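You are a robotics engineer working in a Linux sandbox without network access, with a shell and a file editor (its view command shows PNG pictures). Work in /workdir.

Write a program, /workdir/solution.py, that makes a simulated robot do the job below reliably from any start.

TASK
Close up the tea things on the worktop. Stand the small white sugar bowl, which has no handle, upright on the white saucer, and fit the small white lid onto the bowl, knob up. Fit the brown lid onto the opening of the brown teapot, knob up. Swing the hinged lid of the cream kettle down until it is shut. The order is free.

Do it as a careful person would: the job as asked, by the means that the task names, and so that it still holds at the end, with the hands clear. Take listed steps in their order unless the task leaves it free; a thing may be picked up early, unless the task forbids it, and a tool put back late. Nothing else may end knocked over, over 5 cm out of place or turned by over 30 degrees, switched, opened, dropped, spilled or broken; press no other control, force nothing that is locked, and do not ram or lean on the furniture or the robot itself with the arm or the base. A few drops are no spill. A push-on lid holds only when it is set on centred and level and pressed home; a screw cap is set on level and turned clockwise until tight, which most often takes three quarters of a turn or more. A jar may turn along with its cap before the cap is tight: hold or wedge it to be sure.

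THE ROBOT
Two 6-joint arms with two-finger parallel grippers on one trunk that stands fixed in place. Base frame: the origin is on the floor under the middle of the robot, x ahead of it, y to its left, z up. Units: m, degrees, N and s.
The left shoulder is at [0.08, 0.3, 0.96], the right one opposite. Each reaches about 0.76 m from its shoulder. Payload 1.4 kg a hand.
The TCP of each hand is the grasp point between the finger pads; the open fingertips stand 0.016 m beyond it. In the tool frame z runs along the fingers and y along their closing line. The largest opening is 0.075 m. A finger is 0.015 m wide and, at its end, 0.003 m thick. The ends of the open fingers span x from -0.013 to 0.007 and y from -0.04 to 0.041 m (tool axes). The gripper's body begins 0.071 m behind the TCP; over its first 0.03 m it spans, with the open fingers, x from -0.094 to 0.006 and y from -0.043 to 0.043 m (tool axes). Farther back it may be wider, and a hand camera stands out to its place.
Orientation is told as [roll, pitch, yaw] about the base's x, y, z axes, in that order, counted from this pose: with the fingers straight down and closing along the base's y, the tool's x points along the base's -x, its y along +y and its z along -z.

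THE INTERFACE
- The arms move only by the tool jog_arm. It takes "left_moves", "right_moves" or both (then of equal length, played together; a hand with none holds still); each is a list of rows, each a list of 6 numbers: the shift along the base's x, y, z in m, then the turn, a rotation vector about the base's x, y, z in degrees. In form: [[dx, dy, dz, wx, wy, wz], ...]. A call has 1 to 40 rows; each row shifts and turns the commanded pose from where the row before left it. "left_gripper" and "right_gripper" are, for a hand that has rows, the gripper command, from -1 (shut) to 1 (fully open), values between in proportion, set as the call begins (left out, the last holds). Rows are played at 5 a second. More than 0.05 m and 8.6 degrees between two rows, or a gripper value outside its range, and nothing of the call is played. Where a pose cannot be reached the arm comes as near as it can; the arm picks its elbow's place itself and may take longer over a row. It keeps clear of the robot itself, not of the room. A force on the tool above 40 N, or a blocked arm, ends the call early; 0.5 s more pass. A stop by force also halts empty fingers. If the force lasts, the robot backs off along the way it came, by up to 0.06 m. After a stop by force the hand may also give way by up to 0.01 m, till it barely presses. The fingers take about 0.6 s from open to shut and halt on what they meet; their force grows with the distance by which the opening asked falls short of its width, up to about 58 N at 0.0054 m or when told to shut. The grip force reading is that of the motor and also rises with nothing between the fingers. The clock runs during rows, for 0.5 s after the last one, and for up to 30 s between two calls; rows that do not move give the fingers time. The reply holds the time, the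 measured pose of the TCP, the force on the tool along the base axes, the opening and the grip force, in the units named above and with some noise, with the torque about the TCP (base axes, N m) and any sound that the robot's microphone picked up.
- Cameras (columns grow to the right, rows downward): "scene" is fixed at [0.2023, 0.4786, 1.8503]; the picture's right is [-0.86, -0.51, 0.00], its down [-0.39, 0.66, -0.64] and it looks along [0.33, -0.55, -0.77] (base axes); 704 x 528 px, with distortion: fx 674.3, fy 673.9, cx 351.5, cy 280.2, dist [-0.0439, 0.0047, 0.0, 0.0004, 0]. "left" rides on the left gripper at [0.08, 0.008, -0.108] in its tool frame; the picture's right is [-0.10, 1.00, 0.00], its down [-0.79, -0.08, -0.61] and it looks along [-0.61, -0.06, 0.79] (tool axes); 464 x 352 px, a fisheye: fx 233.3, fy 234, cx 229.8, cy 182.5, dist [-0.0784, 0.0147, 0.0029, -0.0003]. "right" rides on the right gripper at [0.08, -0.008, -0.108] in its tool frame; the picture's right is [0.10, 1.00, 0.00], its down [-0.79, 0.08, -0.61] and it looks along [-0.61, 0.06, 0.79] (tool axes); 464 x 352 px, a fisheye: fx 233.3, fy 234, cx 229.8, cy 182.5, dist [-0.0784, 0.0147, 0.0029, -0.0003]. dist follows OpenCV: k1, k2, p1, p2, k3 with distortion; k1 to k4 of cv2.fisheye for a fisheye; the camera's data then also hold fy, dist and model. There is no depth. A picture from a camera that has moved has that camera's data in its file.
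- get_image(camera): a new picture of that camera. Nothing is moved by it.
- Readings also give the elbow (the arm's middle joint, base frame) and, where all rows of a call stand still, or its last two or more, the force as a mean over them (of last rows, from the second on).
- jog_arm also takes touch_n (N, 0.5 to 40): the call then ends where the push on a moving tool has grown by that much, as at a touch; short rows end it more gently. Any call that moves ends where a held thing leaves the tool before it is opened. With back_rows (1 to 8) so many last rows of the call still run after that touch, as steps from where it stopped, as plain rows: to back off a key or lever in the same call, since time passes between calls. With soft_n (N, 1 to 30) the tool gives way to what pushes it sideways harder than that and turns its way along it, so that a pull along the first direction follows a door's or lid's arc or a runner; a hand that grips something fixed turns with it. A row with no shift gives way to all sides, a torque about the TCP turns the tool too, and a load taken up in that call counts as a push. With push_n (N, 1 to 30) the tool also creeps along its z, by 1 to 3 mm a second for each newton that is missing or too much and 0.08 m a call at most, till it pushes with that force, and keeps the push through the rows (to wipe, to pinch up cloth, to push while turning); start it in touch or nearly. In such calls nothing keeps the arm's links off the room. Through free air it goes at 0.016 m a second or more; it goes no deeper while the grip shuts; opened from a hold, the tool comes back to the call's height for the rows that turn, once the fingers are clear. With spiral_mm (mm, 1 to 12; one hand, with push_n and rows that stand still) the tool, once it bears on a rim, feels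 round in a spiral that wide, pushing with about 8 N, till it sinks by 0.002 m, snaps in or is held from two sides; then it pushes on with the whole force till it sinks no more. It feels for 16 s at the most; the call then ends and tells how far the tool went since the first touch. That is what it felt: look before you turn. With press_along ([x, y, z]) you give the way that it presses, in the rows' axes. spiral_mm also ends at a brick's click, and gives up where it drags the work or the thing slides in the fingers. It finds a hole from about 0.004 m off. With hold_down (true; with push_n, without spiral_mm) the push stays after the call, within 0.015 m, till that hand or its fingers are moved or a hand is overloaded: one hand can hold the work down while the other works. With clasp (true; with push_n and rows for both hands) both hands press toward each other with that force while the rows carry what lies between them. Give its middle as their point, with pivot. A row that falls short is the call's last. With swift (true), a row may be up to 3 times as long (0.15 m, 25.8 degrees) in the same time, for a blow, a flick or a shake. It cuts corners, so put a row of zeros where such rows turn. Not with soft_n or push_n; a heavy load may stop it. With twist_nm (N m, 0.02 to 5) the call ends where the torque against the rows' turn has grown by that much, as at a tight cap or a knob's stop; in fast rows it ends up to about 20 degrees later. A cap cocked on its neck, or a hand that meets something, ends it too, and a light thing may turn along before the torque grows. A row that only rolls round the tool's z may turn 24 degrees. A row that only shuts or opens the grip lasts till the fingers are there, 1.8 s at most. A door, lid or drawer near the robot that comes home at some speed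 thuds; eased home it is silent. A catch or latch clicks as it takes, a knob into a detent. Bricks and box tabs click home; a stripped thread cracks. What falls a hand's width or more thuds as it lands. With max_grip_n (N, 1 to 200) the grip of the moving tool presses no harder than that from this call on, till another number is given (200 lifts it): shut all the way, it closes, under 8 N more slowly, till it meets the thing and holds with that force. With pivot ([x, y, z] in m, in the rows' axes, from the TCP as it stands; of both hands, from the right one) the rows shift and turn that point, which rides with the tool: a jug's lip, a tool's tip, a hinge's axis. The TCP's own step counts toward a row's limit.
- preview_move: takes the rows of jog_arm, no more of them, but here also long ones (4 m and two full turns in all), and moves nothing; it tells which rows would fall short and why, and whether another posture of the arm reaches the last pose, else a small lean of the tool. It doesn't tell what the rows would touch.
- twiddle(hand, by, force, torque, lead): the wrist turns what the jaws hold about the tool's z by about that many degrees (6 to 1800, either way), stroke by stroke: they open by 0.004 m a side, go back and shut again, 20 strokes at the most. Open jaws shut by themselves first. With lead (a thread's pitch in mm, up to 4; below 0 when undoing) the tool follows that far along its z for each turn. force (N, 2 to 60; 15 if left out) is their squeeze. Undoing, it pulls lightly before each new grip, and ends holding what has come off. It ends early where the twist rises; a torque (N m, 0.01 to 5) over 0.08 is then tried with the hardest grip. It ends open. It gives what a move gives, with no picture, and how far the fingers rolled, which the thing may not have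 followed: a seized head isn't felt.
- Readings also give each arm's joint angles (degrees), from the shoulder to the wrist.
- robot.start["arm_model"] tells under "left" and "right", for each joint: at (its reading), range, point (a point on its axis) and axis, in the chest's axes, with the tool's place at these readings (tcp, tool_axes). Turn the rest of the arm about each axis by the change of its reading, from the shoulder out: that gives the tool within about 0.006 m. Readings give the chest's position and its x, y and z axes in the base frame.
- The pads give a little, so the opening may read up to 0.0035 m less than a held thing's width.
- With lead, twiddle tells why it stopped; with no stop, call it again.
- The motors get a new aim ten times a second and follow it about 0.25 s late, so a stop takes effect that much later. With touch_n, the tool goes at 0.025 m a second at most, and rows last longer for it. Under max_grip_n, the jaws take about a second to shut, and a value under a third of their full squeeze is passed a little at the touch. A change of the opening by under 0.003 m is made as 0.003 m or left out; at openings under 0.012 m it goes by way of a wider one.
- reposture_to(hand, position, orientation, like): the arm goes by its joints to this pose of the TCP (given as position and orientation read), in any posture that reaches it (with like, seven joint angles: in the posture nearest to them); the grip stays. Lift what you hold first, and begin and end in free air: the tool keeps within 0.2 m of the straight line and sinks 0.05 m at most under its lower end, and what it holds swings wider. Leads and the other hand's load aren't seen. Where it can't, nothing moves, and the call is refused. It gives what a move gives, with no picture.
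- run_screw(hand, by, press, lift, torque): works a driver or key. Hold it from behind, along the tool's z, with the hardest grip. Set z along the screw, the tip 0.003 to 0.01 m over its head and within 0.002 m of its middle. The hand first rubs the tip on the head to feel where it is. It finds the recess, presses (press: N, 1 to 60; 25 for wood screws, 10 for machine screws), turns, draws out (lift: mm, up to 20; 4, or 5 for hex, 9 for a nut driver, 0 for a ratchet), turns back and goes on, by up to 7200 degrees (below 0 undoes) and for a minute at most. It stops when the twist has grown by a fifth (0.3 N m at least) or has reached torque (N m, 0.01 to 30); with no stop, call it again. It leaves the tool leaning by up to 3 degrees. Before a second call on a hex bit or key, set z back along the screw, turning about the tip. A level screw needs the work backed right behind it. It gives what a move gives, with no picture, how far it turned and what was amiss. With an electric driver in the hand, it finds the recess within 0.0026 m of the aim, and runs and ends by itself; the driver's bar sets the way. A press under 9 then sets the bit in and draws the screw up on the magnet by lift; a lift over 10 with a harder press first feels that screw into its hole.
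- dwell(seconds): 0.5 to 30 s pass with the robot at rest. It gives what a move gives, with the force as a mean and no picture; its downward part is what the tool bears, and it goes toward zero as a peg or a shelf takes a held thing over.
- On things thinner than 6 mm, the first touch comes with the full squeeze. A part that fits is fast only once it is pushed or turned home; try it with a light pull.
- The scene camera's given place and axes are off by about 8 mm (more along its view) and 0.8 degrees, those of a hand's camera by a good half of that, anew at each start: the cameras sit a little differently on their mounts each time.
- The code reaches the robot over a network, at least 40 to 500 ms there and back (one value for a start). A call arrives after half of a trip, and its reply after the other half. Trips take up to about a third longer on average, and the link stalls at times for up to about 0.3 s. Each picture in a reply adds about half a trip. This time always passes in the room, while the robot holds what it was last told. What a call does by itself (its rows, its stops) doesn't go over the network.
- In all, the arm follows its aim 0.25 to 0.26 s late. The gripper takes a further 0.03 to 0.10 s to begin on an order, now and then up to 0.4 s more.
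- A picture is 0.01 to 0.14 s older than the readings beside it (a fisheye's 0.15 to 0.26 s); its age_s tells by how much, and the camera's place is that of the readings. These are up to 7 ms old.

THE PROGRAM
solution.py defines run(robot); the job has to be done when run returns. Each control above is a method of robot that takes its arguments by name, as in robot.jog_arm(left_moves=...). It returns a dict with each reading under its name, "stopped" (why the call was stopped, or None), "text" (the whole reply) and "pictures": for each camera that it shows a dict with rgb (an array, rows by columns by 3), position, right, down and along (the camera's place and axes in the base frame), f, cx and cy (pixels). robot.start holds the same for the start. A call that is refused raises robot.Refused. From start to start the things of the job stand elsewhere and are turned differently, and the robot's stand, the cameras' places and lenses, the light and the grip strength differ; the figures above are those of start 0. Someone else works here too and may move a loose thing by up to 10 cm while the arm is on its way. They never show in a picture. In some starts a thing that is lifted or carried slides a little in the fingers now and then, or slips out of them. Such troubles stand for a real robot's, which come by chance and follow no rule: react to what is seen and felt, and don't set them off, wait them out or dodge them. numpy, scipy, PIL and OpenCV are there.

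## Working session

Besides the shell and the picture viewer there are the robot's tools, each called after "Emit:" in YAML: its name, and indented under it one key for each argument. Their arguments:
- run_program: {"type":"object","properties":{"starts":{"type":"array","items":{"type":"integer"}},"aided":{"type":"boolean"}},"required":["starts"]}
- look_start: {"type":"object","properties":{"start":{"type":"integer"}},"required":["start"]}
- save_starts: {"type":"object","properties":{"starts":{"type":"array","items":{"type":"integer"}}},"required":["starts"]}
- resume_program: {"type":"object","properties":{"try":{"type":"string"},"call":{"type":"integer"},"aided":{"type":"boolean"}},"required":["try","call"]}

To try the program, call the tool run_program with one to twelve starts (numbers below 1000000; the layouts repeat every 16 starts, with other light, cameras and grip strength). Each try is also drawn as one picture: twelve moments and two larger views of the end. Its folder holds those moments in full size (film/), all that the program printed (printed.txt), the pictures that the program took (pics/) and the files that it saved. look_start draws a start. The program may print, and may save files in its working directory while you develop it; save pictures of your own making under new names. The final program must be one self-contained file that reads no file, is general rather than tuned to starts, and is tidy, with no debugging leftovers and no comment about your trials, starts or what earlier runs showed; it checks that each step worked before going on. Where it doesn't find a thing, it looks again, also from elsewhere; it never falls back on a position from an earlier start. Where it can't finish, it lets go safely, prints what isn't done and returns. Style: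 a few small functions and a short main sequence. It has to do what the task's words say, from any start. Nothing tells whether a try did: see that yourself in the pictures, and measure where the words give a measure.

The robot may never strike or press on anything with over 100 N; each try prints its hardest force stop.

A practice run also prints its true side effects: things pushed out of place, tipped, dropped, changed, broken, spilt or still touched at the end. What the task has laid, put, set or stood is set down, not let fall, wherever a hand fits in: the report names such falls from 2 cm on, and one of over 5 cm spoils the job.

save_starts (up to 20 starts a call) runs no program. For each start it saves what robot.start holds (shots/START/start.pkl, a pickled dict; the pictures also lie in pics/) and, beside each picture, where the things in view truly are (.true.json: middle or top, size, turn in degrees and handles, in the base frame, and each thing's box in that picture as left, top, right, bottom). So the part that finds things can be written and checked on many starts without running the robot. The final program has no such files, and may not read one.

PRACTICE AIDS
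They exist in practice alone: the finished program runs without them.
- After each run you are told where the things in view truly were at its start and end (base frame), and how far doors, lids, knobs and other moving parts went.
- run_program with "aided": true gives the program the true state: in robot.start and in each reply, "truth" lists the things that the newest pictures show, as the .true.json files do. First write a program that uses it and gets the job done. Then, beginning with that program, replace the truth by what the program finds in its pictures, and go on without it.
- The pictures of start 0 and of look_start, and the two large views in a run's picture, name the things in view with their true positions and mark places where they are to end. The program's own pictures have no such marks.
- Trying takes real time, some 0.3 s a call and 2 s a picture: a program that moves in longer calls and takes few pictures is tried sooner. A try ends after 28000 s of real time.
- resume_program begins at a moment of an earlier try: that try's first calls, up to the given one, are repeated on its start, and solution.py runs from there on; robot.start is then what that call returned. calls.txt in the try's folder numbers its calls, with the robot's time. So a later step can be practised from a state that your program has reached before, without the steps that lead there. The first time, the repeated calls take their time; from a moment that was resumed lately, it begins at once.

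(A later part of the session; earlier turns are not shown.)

```bash
cd /workdir; sed -n 60,135p p2_see.py; cat tr.sh show.py
```

```text
        }

    def visible(self, name, pixels):
        return self.sample(self.unmasked if name == FINGERS else self.clear, pixels)

    def rate_outline(self, name, pixels, normals, gap):
        """Share of an outline with the right colour just inside and another just outside."""
        inside, outside = pixels - gap * normals, pixels + gap * normals
        change = (self.sample(self.tone, inside) - self.sample(self.tone, outside)) * [1, 3, 2]
        contrast = np.minimum(np.linalg.norm(change, axis=-1) / 0.25, 1)
        alike = [self.sample(self.likeness[COLOUR[name]], where) for where in (inside, outside)]
        clear = self.visible(name, pixels)
        merit = clear * alike[0] * contrast * (1 - 0.4 * alike[1])
        return merit.sum(-1) / np.maximum(clear.sum(-1), 0.6 * clear.shape[-1])

    def find_edges(self, pixels, normals, reach):
        """Offset of the likeliest edge along each normal, and a weight for its clearness."""
        steps = np.arange(-reach - 1, reach + 1.01, 0.5)
        line = pixels[:, None] + steps[:, None] * normals[:, None]
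        across = normals[:, None, ::-1] * [1, -1]
        colour = sum(self.sample(self.rgb, line + k * across) for k in (-1, 0, 1)) / 3
        change = colour[:, 2:] - colour[:, :-2]
        grey = change.mean(2, keepdims=True)
        slope = np.sqrt(grey[..., 0] ** 2 + 4 * ((change - grey) ** 2).sum(2))
        slope /= colour.mean((1, 2))[:, None] + 8
        before, peak, after, steps = slope[:, :-2], slope[:, 1:-1], slope[:, 2:], steps[2:-2]
        merit = np.minimum(peak, 0.2) * (peak > before) * (peak >= after) * np.exp(-(steps / reach) ** 2)
        best = np.arange(len(pixels)), merit.argmax(1)
        bend = np.minimum(before[best] - 2 * peak[best] + after[best], -1e-9)
        offset = steps[best[1]] + 0.25 * np.clip((before[best] - after[best]) / bend, -1, 1)
        return offset, np.clip((peak[best] - 0.02) / 0.05, 0, 1) * (merit[best] > 0)


class World:
    """Kalman filter over the things' poses and the errors of the cameras and joints.

    A thing is (x, y, z, tilt, tilt) in the base frame, or relative to the hand that holds it.
    The kettle's lid is (bearing of its hinge, angle by which it is open).
    """

    def __init__(self, arms):
        self.arms, self.slots, self.held, self.wood, self.last_joints = arms, {}, {}, {}, {}
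        self.state, self.spread, self.known, self.aligned = np.zeros(0), np.zeros((0, 0)), set(), set()
        for name in PROFILE:
            self.assume(name, np.zeros(2 if name == KETTLE_LID else 5), 1.0)
        self.assume("scene", np.zeros(6), [0.006, 0.006, 0.011] + [0.45 * DEG] * 3)
        for side in SIDES:
            self.assume(side, np.zeros(6), [0.004, 0.004, 0.007] + [0.3 * DEG] * 3)
            self.assume(side + " joints", np.zeros(6), np.radians([0.6, 1.7, 1.6, 2.6, 1.6, 1.8]))

    def assume(self, key, mean, deviation):
        """Start this part of the estimate afresh."""
        if key not in self.slots:
            self.slots[key] = np.arange(len(mean)) + len(self.state)
            self.state = np.r_[self.state, mean]
            self.spread = np.pad(self.spread, (0, len(mean)))
        slot = self.slots[key]
        self.state[slot] = mean
        self.spread[slot, :] = self.spread[:, slot] = 0
        self.spread[slot, slot] = np.square(deviation)

    def assume_standing(self, name, place, leeway):
        """Start afresh with a thing about upright here; on the worktop it is quite level."""
        settled = [3e-4, 2e-3, 2e-3] if place[2] == WORKTOP_HEIGHT else [0.003, 3 * DEG, 3 * DEG]
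        self.held.pop(name, None)
        self.assume(name, [*place, 0, 0], [leeway, leeway, *settled])

    def assume_held(self, name, side, tool):
        """From now on a thing rides with this tool, and may slide or swing about its pads."""
        pads = frame(apply(tool, PAD), np.transpose([np.cross(tool[:3, 1], UP), tool[:3, 1], UP]))
        pads[:3, :3] = Rotation.from_matrix(pads[:3, :3]).as_matrix()
        self.held[name] = side, inverse(tool) @ pads, inverse(pads) @ self.pose(name)
        self.assume(name, np.zeros(5), [0.002, 0.002, 0.002, 3 * DEG, 3 * DEG])

    def loosen(self, key, deviation):
        self.spread[self.slots[key], self.slots[key]] += np.square(deviation)
#!/bin/bash
# tr.sh RUN [from-line-pattern]
f=$(ls -d /workdir/runs/$1*|head -1)/trace.txt
grep -v '^ *File\|^    [~a-z_]\|^ *[~^][~^]*$' $f | sed -n "/${2:-.}/,\$p" | sed 's/<put_on//; s/  */ /g; s/\[ /[/g' | cut -c1-${W:-200}
# show.py RUN idx:names ...   names: s b w t r(brown lid) k l(kettle lid) f ; '-' = whole picture; trailing '.' = no dots
exec(open('off.py').read())
N=dict(s=SAUCER,b=BOWL,w=WHITE_LID,t=TEAPOT,r=BROWN_LID,k=KETTLE,l=KETTLE_LID,f=FINGERS); ims=[]
for a in sys.argv[1:]:
    if ':' not in a: st,L,W=load_log(a); continue
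    i,n=a.split(':'); v=restore(W,L[int(i)])
    if n=='-': im=cv2.resize(overlay(W,v),(600,450),interpolation=cv2.INTER_AREA); cv2.putText(im,a,(5,20),0,.6,(255,255,0),2); ims.append(im)
    else: ims.append(zoom(W,v,[N[c] for c in n.strip('.')],dots='.' not in n,label=a))
montage(ims,3 if len(ims)!=4 else 2)
```

Emit:
run_program:
  starts: [0,1,5]
  aided: true

```text
start 0: the program ran to its end; ended at 398 s after 182 calls; force stops 0; side effects: none; picture: runs/021_start0/film.png
truly, at the start (base frame, m): sugar bowl middle [0.6, 0.063, 0.942], turned -93.0 degrees; saucer middle [0.439, -0.069, 0.919], turned -172.0 degrees; sugar bowl lid middle [0.467, 0.079, 0.928], turned 0.0 degrees; teapot lid middle [0.441, -0.226, 0.93], turned 0.0 degrees; teapot middle [0.62, -0.154, 0.969], turned 90.0 degrees; kettle lid middle [0.749, 0.103, 1.166], turned to 81.8 degrees (shut 0.0, open 82.0); sponge middle [0.528, 0.19, 0.926]; top pantry counter drawer middle [0.625, -0.119, 0.778], slid to 0.0 (shut 0.0, open 0.475); second pantry counter drawer middle [0.625, -0.119, 0.634], slid to 0.0 (shut 0.0, open 0.475)
truly, at the end (base frame, m): sugar bowl middle [0.44, -0.072, 0.947], turned -107.0 degrees; saucer middle [0.439, -0.069, 0.919], turned -172.0 degrees; sugar bowl lid middle [0.439, -0.072, 0.991], turned -16.0 degrees; teapot lid middle [0.617, -0.151, 1.039], turned 2.0 degrees; teapot middle [0.62, -0.154, 0.969], turned 90.0 degrees; kettle lid middle [0.75, 0.053, 1.109], turned to -0.0 degrees (shut 0.0, open 82.0)
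truly, parts that move: kettle lid turns from 0 (shut) to 82 (open) degrees: 81.8 at the start, 0 to 81.8 on the way, -0 at the end; top pantry counter drawer slides from 0 (shut) to 475 (open) mm: 0 at the start, 0 to 0 on the way, 0 at the end; second pantry counter drawer slides from 0 (shut) to 475 (open) mm: 0 at the start, 0 to 0 on the way, 0 at the end; kettle switch turns from 0 (shut) to 14 (open) degrees: 0 at the start, 0 to 0 on the way, 0 at the end
All done.
pics 75 cpu 29

start 1: the program ran to its end; ended at 333 s after 191 calls; force stops 0; side effects: none; picture: runs/021_start1/film.png
truly, at the start (base frame, m): sugar bowl middle [0.55, 0.08, 0.942], turned 90.0 degrees; saucer middle [0.4, -0.098, 0.919], turned -28.0 degrees; sugar bowl lid middle [0.361, 0.118, 0.928], turned 98.0 degrees; teapot lid middle [0.443, -0.309, 0.93], turned 25.0 degrees; teapot middle [0.632, -0.261, 0.969], turned -71.0 degrees; kettle lid middle [0.699, 0.103, 1.166], turned to 81.8 degrees (shut 0.0, open 82.0); top pantry counter drawer middle [0.575, -0.119, 0.778], slid to 0.0 (shut 0.0, open 0.475); sponge middle [0.478, 0.19, 0.926]; mug middle [0.85, -0.182, 0.957], turned 90.0 degrees; kettle middle [0.7, 0.081, 1.008], turned 90.0 degrees; second pantry counter drawer middle [0.575, -0.119, 0.634], slid to 0.0 (shut 0.0, open 0.475)
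truly, at the end (base frame, m): sugar bowl middle [0.401, -0.098, 0.947], turned 79.0 degrees; saucer middle [0.4, -0.098, 0.919], turned -28.0 degrees; sugar bowl lid middle [0.4, -0.098, 0.991], turned 82.0 degrees; teapot lid middle [0.63, -0.265, 1.039], turned 29.0 degrees; teapot middle [0.632, -0.261, 0.969], turned -71.0 degrees; kettle lid middle [0.699, 0.054, 1.109], turned to -0.0 degrees (shut 0.0, open 82.0); sponge middle [0.478, 0.19, 0.926]
truly, parts that move: kettle lid turns from 0 (shut) to 82 (open) degrees: 81.8 at the start, 0 to 81.8 on the way, -0 at the end; top pantry counter drawer slides from 0 (shut) to 475 (open) mm: 0 at the start, 0 to 0 on the way, 0 at the end; second pantry counter drawer slides from 0 (shut) to 475 (open) mm: 0 at the start, 0 to 0 on the way, 0 at the end; kettle switch turns from 0 (shut) to 14 (open) degrees: 0 at the start, 0 to 0 on the way, 0 at the end
All done.
pics 80 cpu 27

start 5: the program ran to its end; ended at 366 s after 219 calls; force stops 0; side effects: none; picture: runs/021_start5/film.png
truly, at the start (base frame, m): sugar bowl middle [0.55, -0.02, 0.942], turned 90.0 degrees; saucer middle [0.405, -0.185, 0.919], turned 12.0 degrees; sugar bowl lid middle [0.43, -0.03, 0.928], turned 90.0 degrees; teapot lid middle [0.429, -0.471, 0.93], turned 132.0 degrees; teapot middle [0.657, -0.306, 0.969], turned 139.0 degrees; kettle lid middle [0.699, 0.003, 1.166], turned to 81.8 degrees (shut 0.0, open 82.0); sponge middle [0.478, 0.09, 0.926]
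truly, at the end (base frame, m): sugar bowl middle [0.404, -0.186, 0.947], turned 56.0 degrees; saucer middle [0.405, -0.185, 0.919], turned 12.0 degrees; sugar bowl lid middle [0.405, -0.186, 0.991], turned 72.0 degrees; teapot lid middle [0.652, -0.303, 1.039], turned 161.0 degrees; teapot middle [0.657, -0.306, 0.969], turned 140.0 degrees; kettle lid middle [0.7, -0.047, 1.109], turned to -0.0 degrees (shut 0.0, open 82.0); top pantry counter drawer middle [0.575, -0.219, 0.778], slid to 0.0 (shut 0.0, open 0.475)
truly, parts that move: kettle lid turns from 0 (shut) to 82 (open) degrees: 81.8 at the start, -0 to 81.8 on the way, -0 at the end; top pantry counter drawer slides from 0 (shut) to 475 (open) mm: 0 at the start, 0 to 0 on the way, 0 at the end; kettle switch turns from 0 (shut) to 14 (open) degrees: 0 at the start, 0 to 0 on the way, 0 at the end; second pantry counter drawer slides from 0 (shut) to 475 (open) mm: 0 at the start, 0 to 0 on the way, 0 at the end
sugar bowl: stopped in row 15 (right hand): the held thing left the tool; the commanded pose is now the measured one
All done.
pics 91 cpu 31
```

```bash
cd /workdir; for r in 021_start0 021_start1 021_start5; do echo == $r; grep -h 'SETBACK\|LEFT\|SURVEYED\|TRUE-MOVED\|FINAL\|Error\|heard' runs/$r/trace.txt | sed 's/  */ /g' | cut -c1-190; done; cat runs/021_start5/printed.txt | tail -5
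```

```text
== 021_start0
 SURVEYED done: [] unknown: set()
#33 t98 l press_down<latch_kettle_lid p [ 750 45 1120] o [ 158 -85 -179] w22.7 heard: click
 SURVEYED done: ['kettle lid'] unknown: set()
 LEFT brown lid to seat [-1. -0.5 -2.4] tilt [-1.8 -1. ] TRUE [-3 0 -1] 0
 SURVEYED done: ['kettle lid', 'brown lid'] unknown: set()
 LEFT sugar bowl to seat [ 1.3 -2.6 -0.4] tilt [ 0.1 -0.1] TRUE [ 1 -3 -2] 0
 SURVEYED done: ['kettle lid', 'brown lid', 'sugar bowl'] unknown: set()
 LEFT white lid to seat [-0.3 -1.5 -0.2] tilt [ 0.9 -0.6] TRUE [-1 0 1] 0
 SURVEYED done: ['kettle lid', 'brown lid', 'sugar bowl', 'white lid'] unknown: set()
FINAL brown lid to seat [-1.3 -1.8 -2.2] tilt [-1.6 -0.5] TRUE [-3 0 -1] 0
FINAL sugar bowl to seat [ 1.4 -2.9 0.1] tilt [0. 0.3] TRUE [ 1 -3 -2] 0
FINAL white lid to seat [-0.9 -0.6 0.5] tilt [ 0.9 -0.5] TRUE [-1 0 1] 0
== 021_start1
 SURVEYED done: [] unknown: set()
#34 t85 l press_down<latch_kettle_lid p [ 689 37 1144] o [ 0 -81 -21] w22.6 heard: click
 SURVEYED done: ['kettle lid'] unknown: set()
 LEFT brown lid to seat [ 1. -0.6 -3.6] tilt [-2.2 -0. ] TRUE [-3 -1 -1] 0
 SURVEYED done: ['kettle lid', 'brown lid'] unknown: set()
 LEFT sugar bowl to seat [0.4 0.2 1.7] tilt [-0.1 0.4] TRUE [ 1 -1 -2] 0
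 SURVEYED done: ['kettle lid', 'brown lid', 'sugar bowl'] unknown: set()
 LEFT white lid to seat [ 0.2 -1.4 -0.9] tilt [ 0.8 -0.4] TRUE [-1 0 1] 0
 SURVEYED done: ['kettle lid', 'brown lid', 'sugar bowl', 'white lid'] unknown: set()
FINAL brown lid to seat [-0.5 -2.1 -3. ] tilt [-1.4 0.2] TRUE [-3 -1 -1] 0
FINAL sugar bowl to seat [ 0.6 -0.9 0.6] tilt [-0.1 0.6] TRUE [ 1 0 -2] 0
FINAL white lid to seat [-0.8 -0.3 0. ] tilt [ 0.8 -0.3] TRUE [-1 0 1] 0
== 021_start5
 SURVEYED done: [] unknown: set()
#50 t103 l press_down<latch_kettle_lid p [ 711 -60 1115] o [161 -81 171] w22.6 heard: click
 SURVEYED done: ['kettle lid'] unknown: set()
 LEFT brown lid to seat [ 0.5 0.4 -3.6] tilt [-2.4 -0.3] TRUE [-3 1 -1] 0
 SURVEYED done: ['kettle lid', 'brown lid'] unknown: set()
!! SETBACK stopped in row 15 (right hand): the held thing left the tool; the commanded pose is now the measured one travel<carry
 TRUE-MOVED sugar bowl [0.548, -0.022, 0.945] -> [0.538, -0.006, 0.942] tilt 0
 SURVEYED done: ['kettle lid', 'brown lid'] unknown: set()
 LEFT sugar bowl to seat [-0.4 -0.7 -0.1] tilt [-0.1 -0.1] TRUE [-1 -1 -2] 0
 SURVEYED done: ['kettle lid', 'brown lid', 'sugar bowl'] unknown: set()
 LEFT white lid to seat [ 2. -0.3 -0.5] tilt [1.2 0.2] TRUE [1 0 1] 0
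 SURVEYED done: ['kettle lid', 'brown lid', 'sugar bowl', 'white lid'] unknown: set()
FINAL brown lid to seat [ 1.9 -0.8 -3.2] tilt [-2.3 0. ] TRUE [-3 1 -1] 0
FINAL sugar bowl to seat [-0.1 -0.6 0.4] tilt [-0.3 -0. ] TRUE [-1 -1 -2] 0
FINAL white lid to seat [ 0.4 -0.7 0.7] tilt [0.9 0.1] TRUE [1 0 1] 0
sugar bowl: stopped in row 15 (right hand): the held thing left the tool; the commanded pose is now the measured one
All done.
pics 91 cpu 31
```

View /workdir/runs/021_start5/film.png

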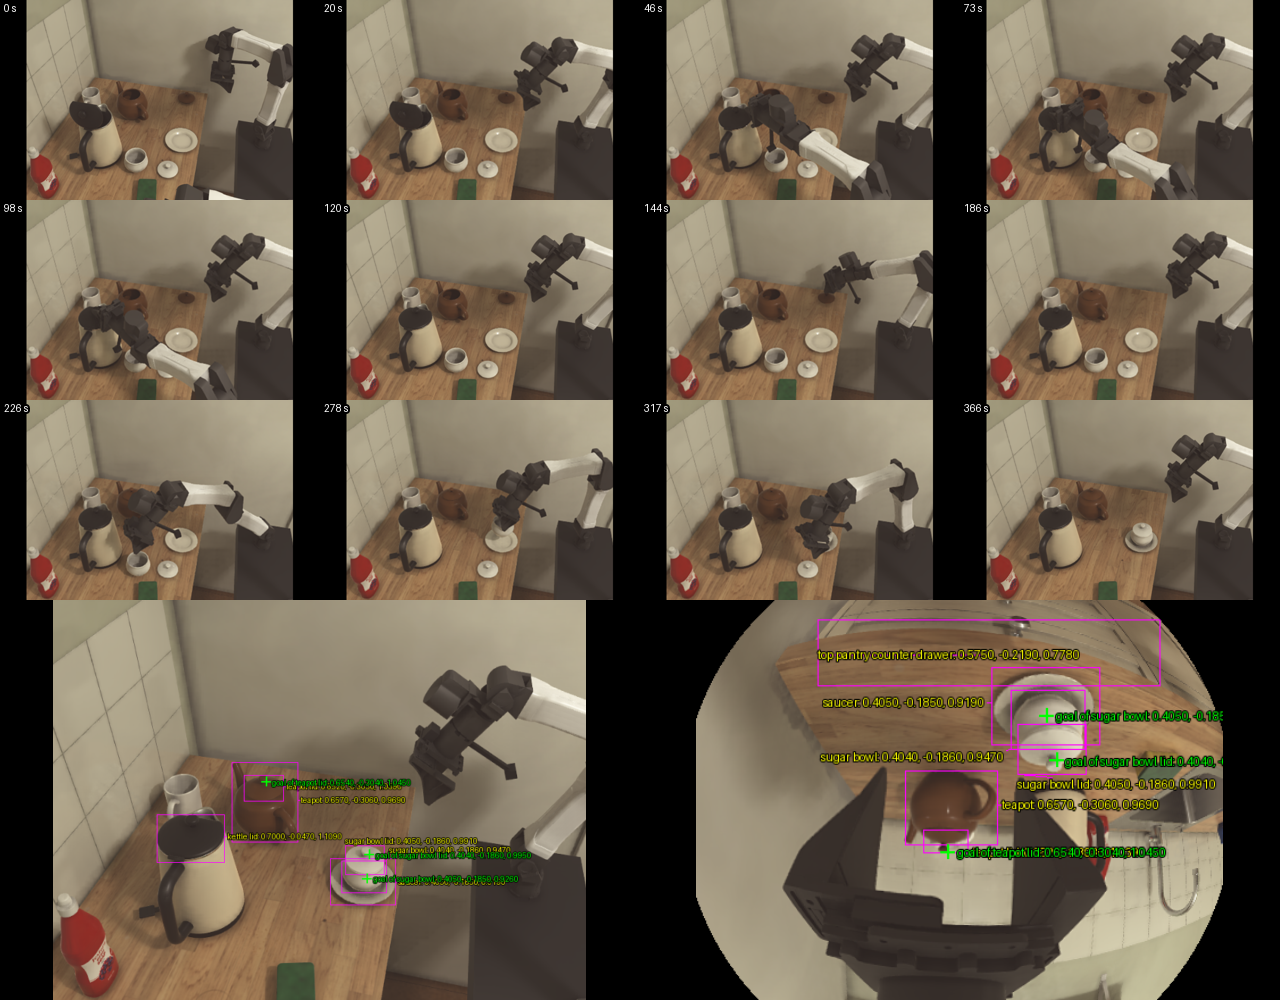

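Emit:
run_program:
  starts: [2,3,4,6,7,8]
  aided: true

```text
start 2: the program ran to its end; ended at 498 s after 255 calls; force stops 0; side effects: none; picture: runs/022_start2/film.png
truly, at the start (base frame, m): sugar bowl middle [0.562, 0.058, 0.942], turned -3.0 degrees; saucer middle [0.4, -0.072, 0.919], turned -1.0 degrees; sugar bowl lid middle [0.361, 0.067, 0.928], turned -13.0 degrees; teapot lid middle [0.393, -0.251, 0.93], turned -173.0 degrees; teapot middle [0.674, -0.196, 0.969], turned -92.0 degrees; kettle lid middle [0.699, 0.103, 1.166], turned to 81.8 degrees (shut 0.0, open 82.0); sponge middle [0.478, 0.19, 0.926]; top pantry counter drawer middle [0.575, -0.119, 0.778], slid to 0.0 (shut 0.0, open 0.475); mug middle [0.85, -0.182, 0.957], turned 90.0 degrees; kettle middle [0.7, 0.081, 1.008], turned 90.0 degrees; second pantry counter drawer middle [0.575, -0.119, 0.634], slid to 0.0 (shut 0.0, open 0.475)
truly, at the end (base frame, m): sugar bowl middle [0.4, -0.073, 0.947], turned -2.0 degrees; saucer middle [0.4, -0.072, 0.919], turned -1.0 degrees; sugar bowl lid middle [0.399, -0.073, 0.991], turned -24.0 degrees; teapot lid middle [0.672, -0.201, 1.039], turned -173.0 degrees; teapot middle [0.674, -0.196, 0.969], turned -92.0 degrees; kettle lid middle [0.702, 0.052, 1.109], turned to -0.0 degrees (shut 0.0, open 82.0); sponge middle [0.478, 0.19, 0.926]
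truly, parts that move: kettle lid turns from 0 (shut) to 82 (open) degrees: 81.8 at the start, 0 to 81.8 on the way, -0 at the end; top pantry counter drawer slides from 0 (shut) to 475 (open) mm: 0 at the start, 0 to 0 on the way, 0 at the end; second pantry counter drawer slides from 0 (shut) to 475 (open) mm: 0 at the start, 0 to 0 on the way, 0 at the end; kettle switch turns from 0 (shut) to 14 (open) degrees: 0 at the start, 0 to 0 on the way, 0 at the end
sugar bowl: out of reach
All done.
pics 107 cpu 37

start 3: the program ran to its end; ended at 443 s after 211 calls; force stops 0; side effects: none; picture: runs/022_start3/film.png
truly, at the start (base frame, m): sugar bowl middle [0.55, 0.08, 0.942], turned 90.0 degrees; saucer middle [0.401, -0.092, 0.919], turned 114.0 degrees; sugar bowl lid middle [0.371, 0.143, 0.928], turned 105.0 degrees; teapot lid middle [0.386, -0.287, 0.93], turned -63.0 degrees; teapot middle [0.615, -0.253, 0.969], turned 106.0 degrees; kettle lid middle [0.699, 0.103, 1.166], turned to 81.8 degrees (shut 0.0, open 82.0); top pantry counter drawer middle [0.575, -0.119, 0.778], slid to 0.0 (shut 0.0, open 0.475); sponge middle [0.478, 0.19, 0.926]; mug middle [0.85, -0.182, 0.957], turned 90.0 degrees; kettle middle [0.7, 0.081, 1.008], turned 90.0 degrees; second pantry counter drawer middle [0.575, -0.119, 0.634], slid to 0.0 (shut 0.0, open 0.475)
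truly, at the end (base frame, m): sugar bowl middle [0.399, -0.093, 0.947], turned 74.0 degrees; saucer middle [0.401, -0.092, 0.919], turned 114.0 degrees; sugar bowl lid middle [0.398, -0.094, 0.991], turned 82.0 degrees; teapot lid middle [0.612, -0.251, 1.039], turned -61.0 degrees; teapot middle [0.615, -0.253, 0.969], turned 106.0 degrees; kettle lid middle [0.699, 0.053, 1.109], turned to -0.0 degrees (shut 0.0, open 82.0); sponge middle [0.478, 0.19, 0.926]
truly, parts that move: kettle lid turns from 0 (shut) to 82 (open) degrees: 81.8 at the start, 0 to 81.8 on the way, -0 at the end; top pantry counter drawer slides from 0 (shut) to 475 (open) mm: 0 at the start, 0 to 0 on the way, 0 at the end; second pantry counter drawer slides from 0 (shut) to 475 (open) mm: 0 at the start, 0 to 0 on the way, 0 at the end; kettle switch turns from 0 (shut) to 14 (open) degrees: 0 at the start, 0 to 0 on the way, 0 at the end
All done.
pics 91 cpu 30

start 4: the program ran to its end; ended at 322 s after 158 calls; force stops 0; side effects: teapot was pushed out of place; picture: runs/022_start4/film.png
truly, at the start (base frame, m): sugar bowl middle [0.56, 0.038, 0.942], turned -84.0 degrees; saucer middle [0.394, -0.146, 0.919], turned -150.0 degrees; sugar bowl lid middle [0.365, 0.173, 0.928], turned 99.0 degrees; teapot lid middle [0.449, -0.37, 0.93], turned -126.0 degrees; teapot middle [0.686, -0.235, 0.969], turned 75.0 degrees; kettle lid middle [0.699, 0.103, 1.166], turned to 81.8 degrees (shut 0.0, open 82.0); sponge middle [0.478, 0.19, 0.926]; top pantry counter drawer middle [0.575, -0.119, 0.778], slid to 0.0 (shut 0.0, open 0.475); mug middle [0.85, -0.182, 0.957], turned 90.0 degrees; kettle middle [0.7, 0.081, 1.008], turned 90.0 degrees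; second pantry counter drawer middle [0.575, -0.119, 0.634], slid to 0.0 (shut 0.0, open 0.475)
truly, at the end (base frame, m): sugar bowl middle [0.56, 0.038, 0.942], turned -84.0 degrees; saucer middle [0.394, -0.146, 0.919], turned -150.0 degrees; sugar bowl lid middle [0.365, 0.173, 0.928], turned 99.0 degrees; teapot lid middle [0.437, -0.37, 0.93], turned -113.0 degrees; teapot middle [0.683, -0.279, 0.982], turned 68.0 degrees; kettle lid middle [0.699, 0.054, 1.109], turned to -0.0 degrees (shut 0.0, open 82.0); top pantry counter drawer middle [0.575, -0.119, 0.778], slid to 0.0 (shut 0.0, open 0.475); sponge middle [0.478, 0.19, 0.926]; second pantry counter drawer middle [0.575, -0.119, 0.634], slid to 0.0 (shut 0.0, open 0.475)
truly, parts that move: kettle lid turns from 0 (shut) to 82 (open) degrees: 81.8 at the start, 0 to 81.8 on the way, -0 at the end; top pantry counter drawer slides from 0 (shut) to 475 (open) mm: 0 at the start, 0 to 0 on the way, 0 at the end; second pantry counter drawer slides from 0 (shut) to 475 (open) mm: 0 at the start, 0 to 0 on the way, 0 at the end; kettle switch turns from 0 (shut) to 14 (open) degrees: 0 at the start, 0 to 0 on the way, 0 at the end
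brown lid: lost sight of the teapot
brown lid: lost sight of the teapot
solution.py:500: RuntimeWarning: Mean of empty slice.
  middle, points, normals = points.mean(0), apply(pose, points), normals @ pose[:3, :3].T
  ret = um.true_divide(
solution.py:504: RuntimeWarning: Mean of empty slice.
  gap = max(2.5, 0.002 * view.picture["f"] / np.linalg.norm(points.mean(0)))
       ~~~~~~~~~~~^^^^^^^^^^^^^^^^^^^^^^^^^^^^^^^^^^^^^^^^^^^^^^^^^^^^^^^^^^
  File "solution.py", line 287, in sample
    grid = pixels.reshape(-1, pixels.shape[-2], 2).astype(np.float32)
           ~~~~~~~~~~~~~~^^^^^^^^^^^^^^^^^^^^^^^^^
ValueError: cannot reshape array of size 0 into shape (0,2)

pics 67 cpu 32

start 6: the program ran to its end; ended at 708 s after 376 calls; force stops 0; side effects: none; picture: runs/022_start6/film.png
truly, at the start (base frame, m): sugar bowl middle [0.55, 0.08, 0.942], turned 90.0 degrees; saucer middle [0.42, -0.06, 0.919], turned 90.0 degrees; sugar bowl lid middle [0.406, 0.084, 0.928], turned -87.0 degrees; teapot lid middle [0.405, -0.222, 0.93], turned 170.0 degrees; teapot middle [0.652, -0.227, 0.969], turned 104.0 degrees; kettle lid middle [0.699, 0.103, 1.166], turned to 81.8 degrees (shut 0.0, open 82.0); sponge middle [0.478, 0.19, 0.926]; top pantry counter drawer middle [0.575, -0.119, 0.778], slid to 0.0 (shut 0.0, open 0.475); mug middle [0.85, -0.182, 0.957], turned 90.0 degrees; kettle middle [0.7, 0.081, 1.008], turned 90.0 degrees; second pantry counter drawer middle [0.575, -0.119, 0.634], slid to 0.0 (shut 0.0, open 0.475)
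truly, at the end (base frame, m): sugar bowl middle [0.422, -0.063, 0.947], turned 76.0 degrees; saucer middle [0.42, -0.06, 0.919], turned 90.0 degrees; sugar bowl lid middle [0.409, 0.086, 0.928], turned -83.0 degrees; teapot lid middle [0.65, -0.221, 1.039], turned 167.0 degrees; teapot middle [0.652, -0.227, 0.969], turned 104.0 degrees; kettle lid middle [0.699, 0.053, 1.109], turned to -0.0 degrees (shut 0.0, open 82.0); sponge middle [0.478, 0.19, 0.926]
truly, parts that move: kettle lid turns from 0 (shut) to 82 (open) degrees: 81.8 at the start, 0 to 81.8 on the way, -0 at the end; top pantry counter drawer slides from 0 (shut) to 475 (open) mm: 0 at the start, 0 to 0 on the way, 0 at the end; second pantry counter drawer slides from 0 (shut) to 475 (open) mm: 0 at the start, 0 to 0 on the way, 0 at the end; kettle switch turns from 0 (shut) to 14 (open) degrees: 0 at the start, 0 to 0 on the way, 0 at the end
kettle lid: the kettle's lid has not come down
kettle lid: the kettle's lid has not come down
white lid: the hand does not get to its goal
white lid: the hand does not get to its goal
white lid: the hand does not get to its goal
Not done: white lid
pics 162 cpu 52

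start 7: the program ran to its end; ended at 352 s after 174 calls; force stops 0; side effects: none; picture: runs/022_start7/film.png
truly, at the start (base frame, m): sugar bowl middle [0.55, 0.08, 0.942], turned 90.0 degrees; saucer middle [0.387, -0.002, 0.919], turned -13.0 degrees; sugar bowl lid middle [0.369, 0.134, 0.928], turned -90.0 degrees; teapot lid middle [0.424, -0.222, 0.93], turned 17.0 degrees; teapot middle [0.59, -0.197, 0.969], turned -94.0 degrees; kettle lid middle [0.699, 0.103, 1.166], turned to 81.8 degrees (shut 0.0, open 82.0); sponge middle [0.478, 0.19, 0.926]; top pantry counter drawer middle [0.575, -0.119, 0.778], slid to 0.0 (shut 0.0, open 0.475); mug middle [0.85, -0.182, 0.957], turned 90.0 degrees; kettle middle [0.7, 0.081, 1.008], turned 90.0 degrees; second pantry counter drawer middle [0.575, -0.119, 0.634], slid to 0.0 (shut 0.0, open 0.475)
truly, at the end (base frame, m): sugar bowl middle [0.39, -0.005, 0.947], turned 80.0 degrees; saucer middle [0.387, -0.002, 0.919], turned -13.0 degrees; sugar bowl lid middle [0.391, -0.005, 0.991], turned -105.0 degrees; teapot lid middle [0.588, -0.204, 1.039], turned 17.0 degrees; teapot middle [0.59, -0.197, 0.969], turned -94.0 degrees; kettle lid middle [0.7, 0.053, 1.109], turned to -0.0 degrees (shut 0.0, open 82.0); sponge middle [0.478, 0.19, 0.926]
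truly, parts that move: kettle lid turns from 0 (shut) to 82 (open) degrees: 81.8 at the start, 0 to 81.8 on the way, -0 at the end; top pantry counter drawer slides from 0 (shut) to 475 (open) mm: 0 at the start, 0 to 0 on the way, 0 at the end; second pantry counter drawer slides from 0 (shut) to 475 (open) mm: 0 at the start, 0 to 0 on the way, 0 at the end; kettle switch turns from 0 (shut) to 14 (open) degrees: 0 at the start, 0 to 0 on the way, 0 at the end
All done.
pics 72 cpu 26

start 8: the program ran to its end; ended at 470 s after 231 calls; force stops 0; side effects: none; picture: runs/022_start8/film.png
truly, at the start (base frame, m): sugar bowl middle [0.55, 0.08, 0.942], turned 90.0 degrees; saucer middle [0.401, -0.1, 0.919], turned -2.0 degrees; sugar bowl lid middle [0.449, 0.04, 0.928], turned 180.0 degrees; teapot lid middle [0.399, -0.254, 0.93], turned -43.0 degrees; teapot middle [0.645, -0.182, 0.969], turned -154.0 degrees; kettle lid middle [0.699, 0.103, 1.166], turned to 81.8 degrees (shut 0.0, open 82.0); sponge middle [0.478, 0.19, 0.926]; top pantry counter drawer middle [0.575, -0.119, 0.778], slid to 0.0 (shut 0.0, open 0.475); mug middle [0.85, -0.182, 0.957], turned 90.0 degrees; kettle middle [0.7, 0.081, 1.008], turned 90.0 degrees; second pantry counter drawer middle [0.575, -0.119, 0.634], slid to 0.0 (shut 0.0, open 0.475)
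truly, at the end (base frame, m): sugar bowl middle [0.402, -0.099, 0.947], turned 74.0 degrees; saucer middle [0.401, -0.1, 0.919], turned -2.0 degrees; sugar bowl lid middle [0.401, -0.099, 0.991], turned 164.0 degrees; teapot lid middle [0.639, -0.184, 1.039], turned -40.0 degrees; teapot middle [0.645, -0.182, 0.969], turned -154.0 degrees; kettle lid middle [0.699, 0.054, 1.112], turned to 2.9 degrees (shut 0.0, open 82.0); sponge middle [0.478, 0.19, 0.926]
truly, parts that move: kettle lid turns from 0 (shut) to 82 (open) degrees: 81.8 at the start, 2.9 to 81.8 on the way, 2.9 at the end; top pantry counter drawer slides from 0 (shut) to 475 (open) mm: 0 at the start, 0 to 0 on the way, 0 at the end; second pantry counter drawer slides from 0 (shut) to 475 (open) mm: 0 at the start, 0 to 0 on the way, 0 at the end; kettle switch turns from 0 (shut) to 14 (open) degrees: 0 at the start, 0 to 0 on the way, 0 at the end
kettle lid: the kettle's lid has not come down
kettle lid: the kettle's lid has not come down
kettle lid: the kettle's lid has not come down
Not done: kettle lid
pics 97 cpu 40
```

```bash
cd /workdir; cat > sm.sh <<'EOF'
#!/bin/bash
# sm.sh RUNPREFIX : summary of the runs
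for r in /workdir/runs/$1*; do echo "== $(basename $r)"; grep -h 'SETBACK\|TRUE-MOVED\|FINAL\|Error\|heard\|unknown: {' $r/trace.txt | sed 's/  */ /g; s/\[ /[/g; s/; the commanded pose is now the measured one//; s/to seat//' | cut -c1-${W:-150}; done
EOF
chmod +x sm.sh; ./sm.sh 022
```

```text
== 022_start2
#34 t100 l press_down<latch_kettle_lid p [703 38 1112] o [7 -79 -28] w22.8 stopped in row 14 (left hand): the arm was blocked heard: click stopped in 
!! SETBACK out of reach travel<carry
FINAL brown lid  [-0.4 -1.5 -2.4] tilt [-0.3 0.7] TRUE [-2 -2 -1] 0
FINAL sugar bowl  [-0.1 -1.4 0.4] tilt [-0. 0.6] TRUE [0 -1 -2] 0
FINAL white lid  [-1.1 -0.8 0.1] tilt [0.7 -0.3] TRUE [-1 0 1] 0
== 022_start3
#34 t96 l press_down<latch_kettle_lid p [693 39 1140] o [12 -81 -33] w22.3 heard: click
FINAL brown lid  [-1.2 -1.7 -2.8] tilt [-1.1 0.1] TRUE [-2 -1 -1] 0
FINAL sugar bowl  [-2.1 -1.8 0.8] tilt [-0.2 0.5] TRUE [-2 -1 -2] 0
FINAL white lid  [-0.8 -0.6 0.1] tilt [0.6 -0.4] TRUE [-1 -1 1] 0
== 022_start4
#33 t83 l press_down<latch_kettle_lid p [690 39 1136] o [-14 -80 -7] w22.7 heard: click
!! SETBACK lost sight of the teapot set_down
 TRUE-MOVED teapot [0.687, -0.235, 0.97] -> [0.619, -0.265, 0.976] tilt 63
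 TRUE-MOVED brown lid [0.448, -0.367, 0.938] -> [0.45, -0.369, 0.93] tilt 0
!! SETBACK lost sight of the teapot set_down
 TRUE-MOVED teapot [0.62, -0.267, 0.976] -> [0.683, -0.279, 0.982] tilt 34
ValueError: cannot reshape array of size 0 into shape (0,2)
FINAL brown lid  [-392.6 -27.8 -109.7] tilt [0. 0.] TRUE [-247 -94 -123] 0
FINAL sugar bowl  [169.2 182.1 -6.2] tilt [0. 0.1] TRUE [166 184 -7] 0
FINAL white lid  [-193.9 138.6 -57.3] tilt [0. 0.] TRUE [-195 135 -57] 0
== 022_start6
!! SETBACK the kettle's lid has not come down latch_kettle_lid
!! SETBACK the kettle's lid has not come down latch_kettle_lid
#135 t298 l press_down<latch_kettle_lid p [685 40 1144] o [-4 -80 -18] w22.7 heard: click
!! SETBACK the hand does not get to its goal set_down
!! SETBACK the hand does not get to its goal set_down
!! SETBACK the hand does not get to its goal set_down
FINAL brown lid  [1.4 1.5 -3. ] tilt [-1.4 0.7] TRUE [-1 3 -1] 0
FINAL sugar bowl  [1.4 -3.1 0.7] tilt [-0. 0.5] TRUE [2 -3 -2] 0
FINAL white lid  [-13.5 148.1 -63.8] tilt [0. -0.] TRUE [-13 149 -62] 0
== 022_start7
#33 t87 l press_down<latch_kettle_lid p [701 43 1129] o [9 -80 -31] w22.7 heard: click
FINAL brown lid  [-0.5 -2.3 -2.2] tilt [-1.2 -0.5] TRUE [-2 -4 -1] 0
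FINAL sugar bowl  [3. -3.2 0.6] tilt [-0. 0.2] TRUE [3 -3 -2] 0
FINAL white lid  [0.3 -0.6 0.2] tilt [0.7 -0.6] TRUE [1 0 1] 0
== 022_start8
!! SETBACK the kettle's lid has not come down latch_kettle_lid
!! SETBACK the kettle's lid has not come down latch_kettle_lid
!! SETBACK the kettle's lid has not come down latch_kettle_lid
FINAL brown lid  [-1.3 -0.6 -2.4] tilt [-1.5 0.5] TRUE [-3 -1 -1] 0
FINAL sugar bowl  [0.7 0.8 0.5] tilt [0.2 0.4] TRUE [1 1 -2] 0
FINAL white lid  [-0.6 -0.6 0.7] tilt [0.7 -0.6] TRUE [-1 0 1] 0
```

```bash
cd /workdir; W=210 ./tr.sh 022_start4 "pick_up" | grep -n "" | sed -n '22,62p'
```

```text
22: held brown lid to seat [4.7 -5.8 45.2] tilt [-1.2 -0.2] TRUE [-8 -8 43] 7 inhand [10.9 -0.8 1.4] [-0.3 5.6]
23: look23 r tea+60,74 bro+34,71>59 ket+45,71 kl-22,0 miss [-1.1 -8.6 9.6]
24: held brown lid to seat [5.2 -5.7 45.2] tilt [-1.2 -0.1] TRUE [-8 -8 43] 7 inhand [11.2 -0.6 1.3] [-0.4 5.6]
25:#66 t150 r nudge<set_down p [664 -231 1096] o [-1 -68 9] w18.6 
26: look24 r tea+44,69 bro+36,72>61 ket+52,70 kl+27,67 miss [1.7 0.3 -5.6]
27: held brown lid to seat [1. -0.1 22. ] tilt [1.1 0.2] TRUE [-12 -2 20] 4 inhand [11.4 -0.7 1.3] [-0.4 5.7]
28:#68 t153 r nudge<set_down p [663 -229 1085] o [-1 -69 9] w18.6 
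29: look25 r tea+31,50 bro+35,70>59 ket+55,75 kl-10,0 miss [1.5 1.6 -5.1]
30: held brown lid to seat [1.1 1.7 10.6] tilt [0.8 0.2] TRUE [-12 0 9] 5 inhand [11.6 -0.7 1.3] [-0.4 5.7]
31:#70 t156 r nudge<set_down p [662 -230 1087] o [-1 -69 9] w18.6 
32: look26 r tea+26,57 bro+35,70>56 ket+54,72 kl-11,0 miss [-0.3 1.5 -3.3]
33: held brown lid to seat [-0. 1.7 12.6] tilt [0.3 0.1] TRUE [-13 0 11] 5 inhand [11.9 -0.7 1.3] [-0.3 5.6]
34:#72 t158 r nudge<set_down p [662 -231 1088] o [-2 -69 9] w18.6 
35: look27 r tea+27,55 bro+34,75 ket+54,72 kl-9,0 miss [-0. 0.7 -2.6]
36: held brown lid to seat [-0.2 0.7 13.3] tilt [0.5 0.1] TRUE [-13 -1 11] 5 inhand [11.9 -0.7 1.2] [-0.3 5.7]
37:#74 t161 r nudge<set_down p [664 -231 1086] o [-2 -72 9] w18.6 
38: look28 r tea+34,52 bro+39,69>55 ket+52,75 kl-10,0 miss [2.7 1.2 14.8]
39: held brown lid to seat [4. 1.3 12.8] tilt [-2.1 -0.3] TRUE [-10 0 10] 7 inhand [12. -0.8 1.4] [-0.2 5.9]
40:#76 t164 r nudge<set_down p [663 -232 1086] o [-2 -72 9] w18.6 
41: look29 r tea-22,0 bro+37,73>65 ket+51,70 kl-9,0 miss [2.5 0.7 14.8]
42: held brown lid to seat [3.7 0.5 12.6] tilt [-2.2 -0.4] TRUE [-10 0 11] 8 inhand [11.9 -1. 1.3] [-0.1 6.2]
43: SEARCH right teapot False [(0.5, 0.18, [600, -286]), (0.48, 0.23, [579, -233]), (0.42, 0.46, [676, -242]), (0.39, 0.27, [629, -267])]
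44: look30 s sau+96,96 sug+81,93 whi-39,21 ket+64,82 kl+90,74
45: SEARCH scene teapot False [(0.53, 0.62, [677, -240]), (0.52, 0.62, [677, -242]), (0.48, 0.6, [678, -246]), (0.43, 0.4, [680, -237])]
46:!! SETBACK lost sight of the teapot set_down
47:#79 t168 r travel<carry p [676 -230 1072] o [-3 -79 10] w18.6 
48: look31 r bro-23,0>37 ket+50,70 kl-0,0 miss [12.8 0.7 61.1]
49: held brown lid to seat [22. 1.8 -0.2] tilt [-9.2 -1. ] TRUE [0 0 -1] 2 inhand [11.9 -1. 1.3] [-0.1 6.2]
50:#81 t175 r travel<carry p [432 -363 1011] o [-2 -70 -7] w18.6 
51: TRUE-MOVED teapot [0.687, -0.235, 0.97] -> [0.619, -0.265, 0.976] tilt 63
52: look32 r sug-16,0 bro+31,52>53 ket+61,86 kl-2,0 miss [3.1 2.4 4.4]
53: held brown lid to seat [-231.5 -128.6 -60.9] tilt [-1.3 -0.2] TRUE [-172 -99 -71] 14 inhand [11.8 -0.4 0.9] [0.3 5.5]
54:#83 t178 r nudge<put_back p [428 -367 979] o [-2 -70 -8] w18.6 
55: look33 r sug-19,0 bro+38,52>53 ket+59,83 kl-2,0 miss [-1.2 -0.9 2.5]
56: held brown lid to seat [-236.1 -132.6 -92.7] tilt [-1.1 -0.2] TRUE [-176 -103 -102] 13 inhand [11.6 -0.6 0.8] [0.3 4.8]
57:#85 t181 r nudge<put_back p [433 -367 971] o [-4 -71 -5] w18.6 
58: look34 r sug-21,0 bro+32,51>48 ket+57,85 kl-0,0 miss [4. -1.9 12.6]
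59: held brown lid to seat [-229.4 -134. -99.2] tilt [-3. 0.9] TRUE [-170 -105 -109] 13 inhand [11.7 -0.5 1.2] [0.2 4.2]
60:#87 t184 r grip<let_go p [434 -367 968] o [-4 -70 -5] w38.4 
61:#88 t186 r travel<let_go p [402 -360 980] o [-4 -70 -5] w38.4 
62: TRUE-MOVED brown lid [0.448, -0.367, 0.938] -> [0.45, -0.369, 0.93] tilt 0
```

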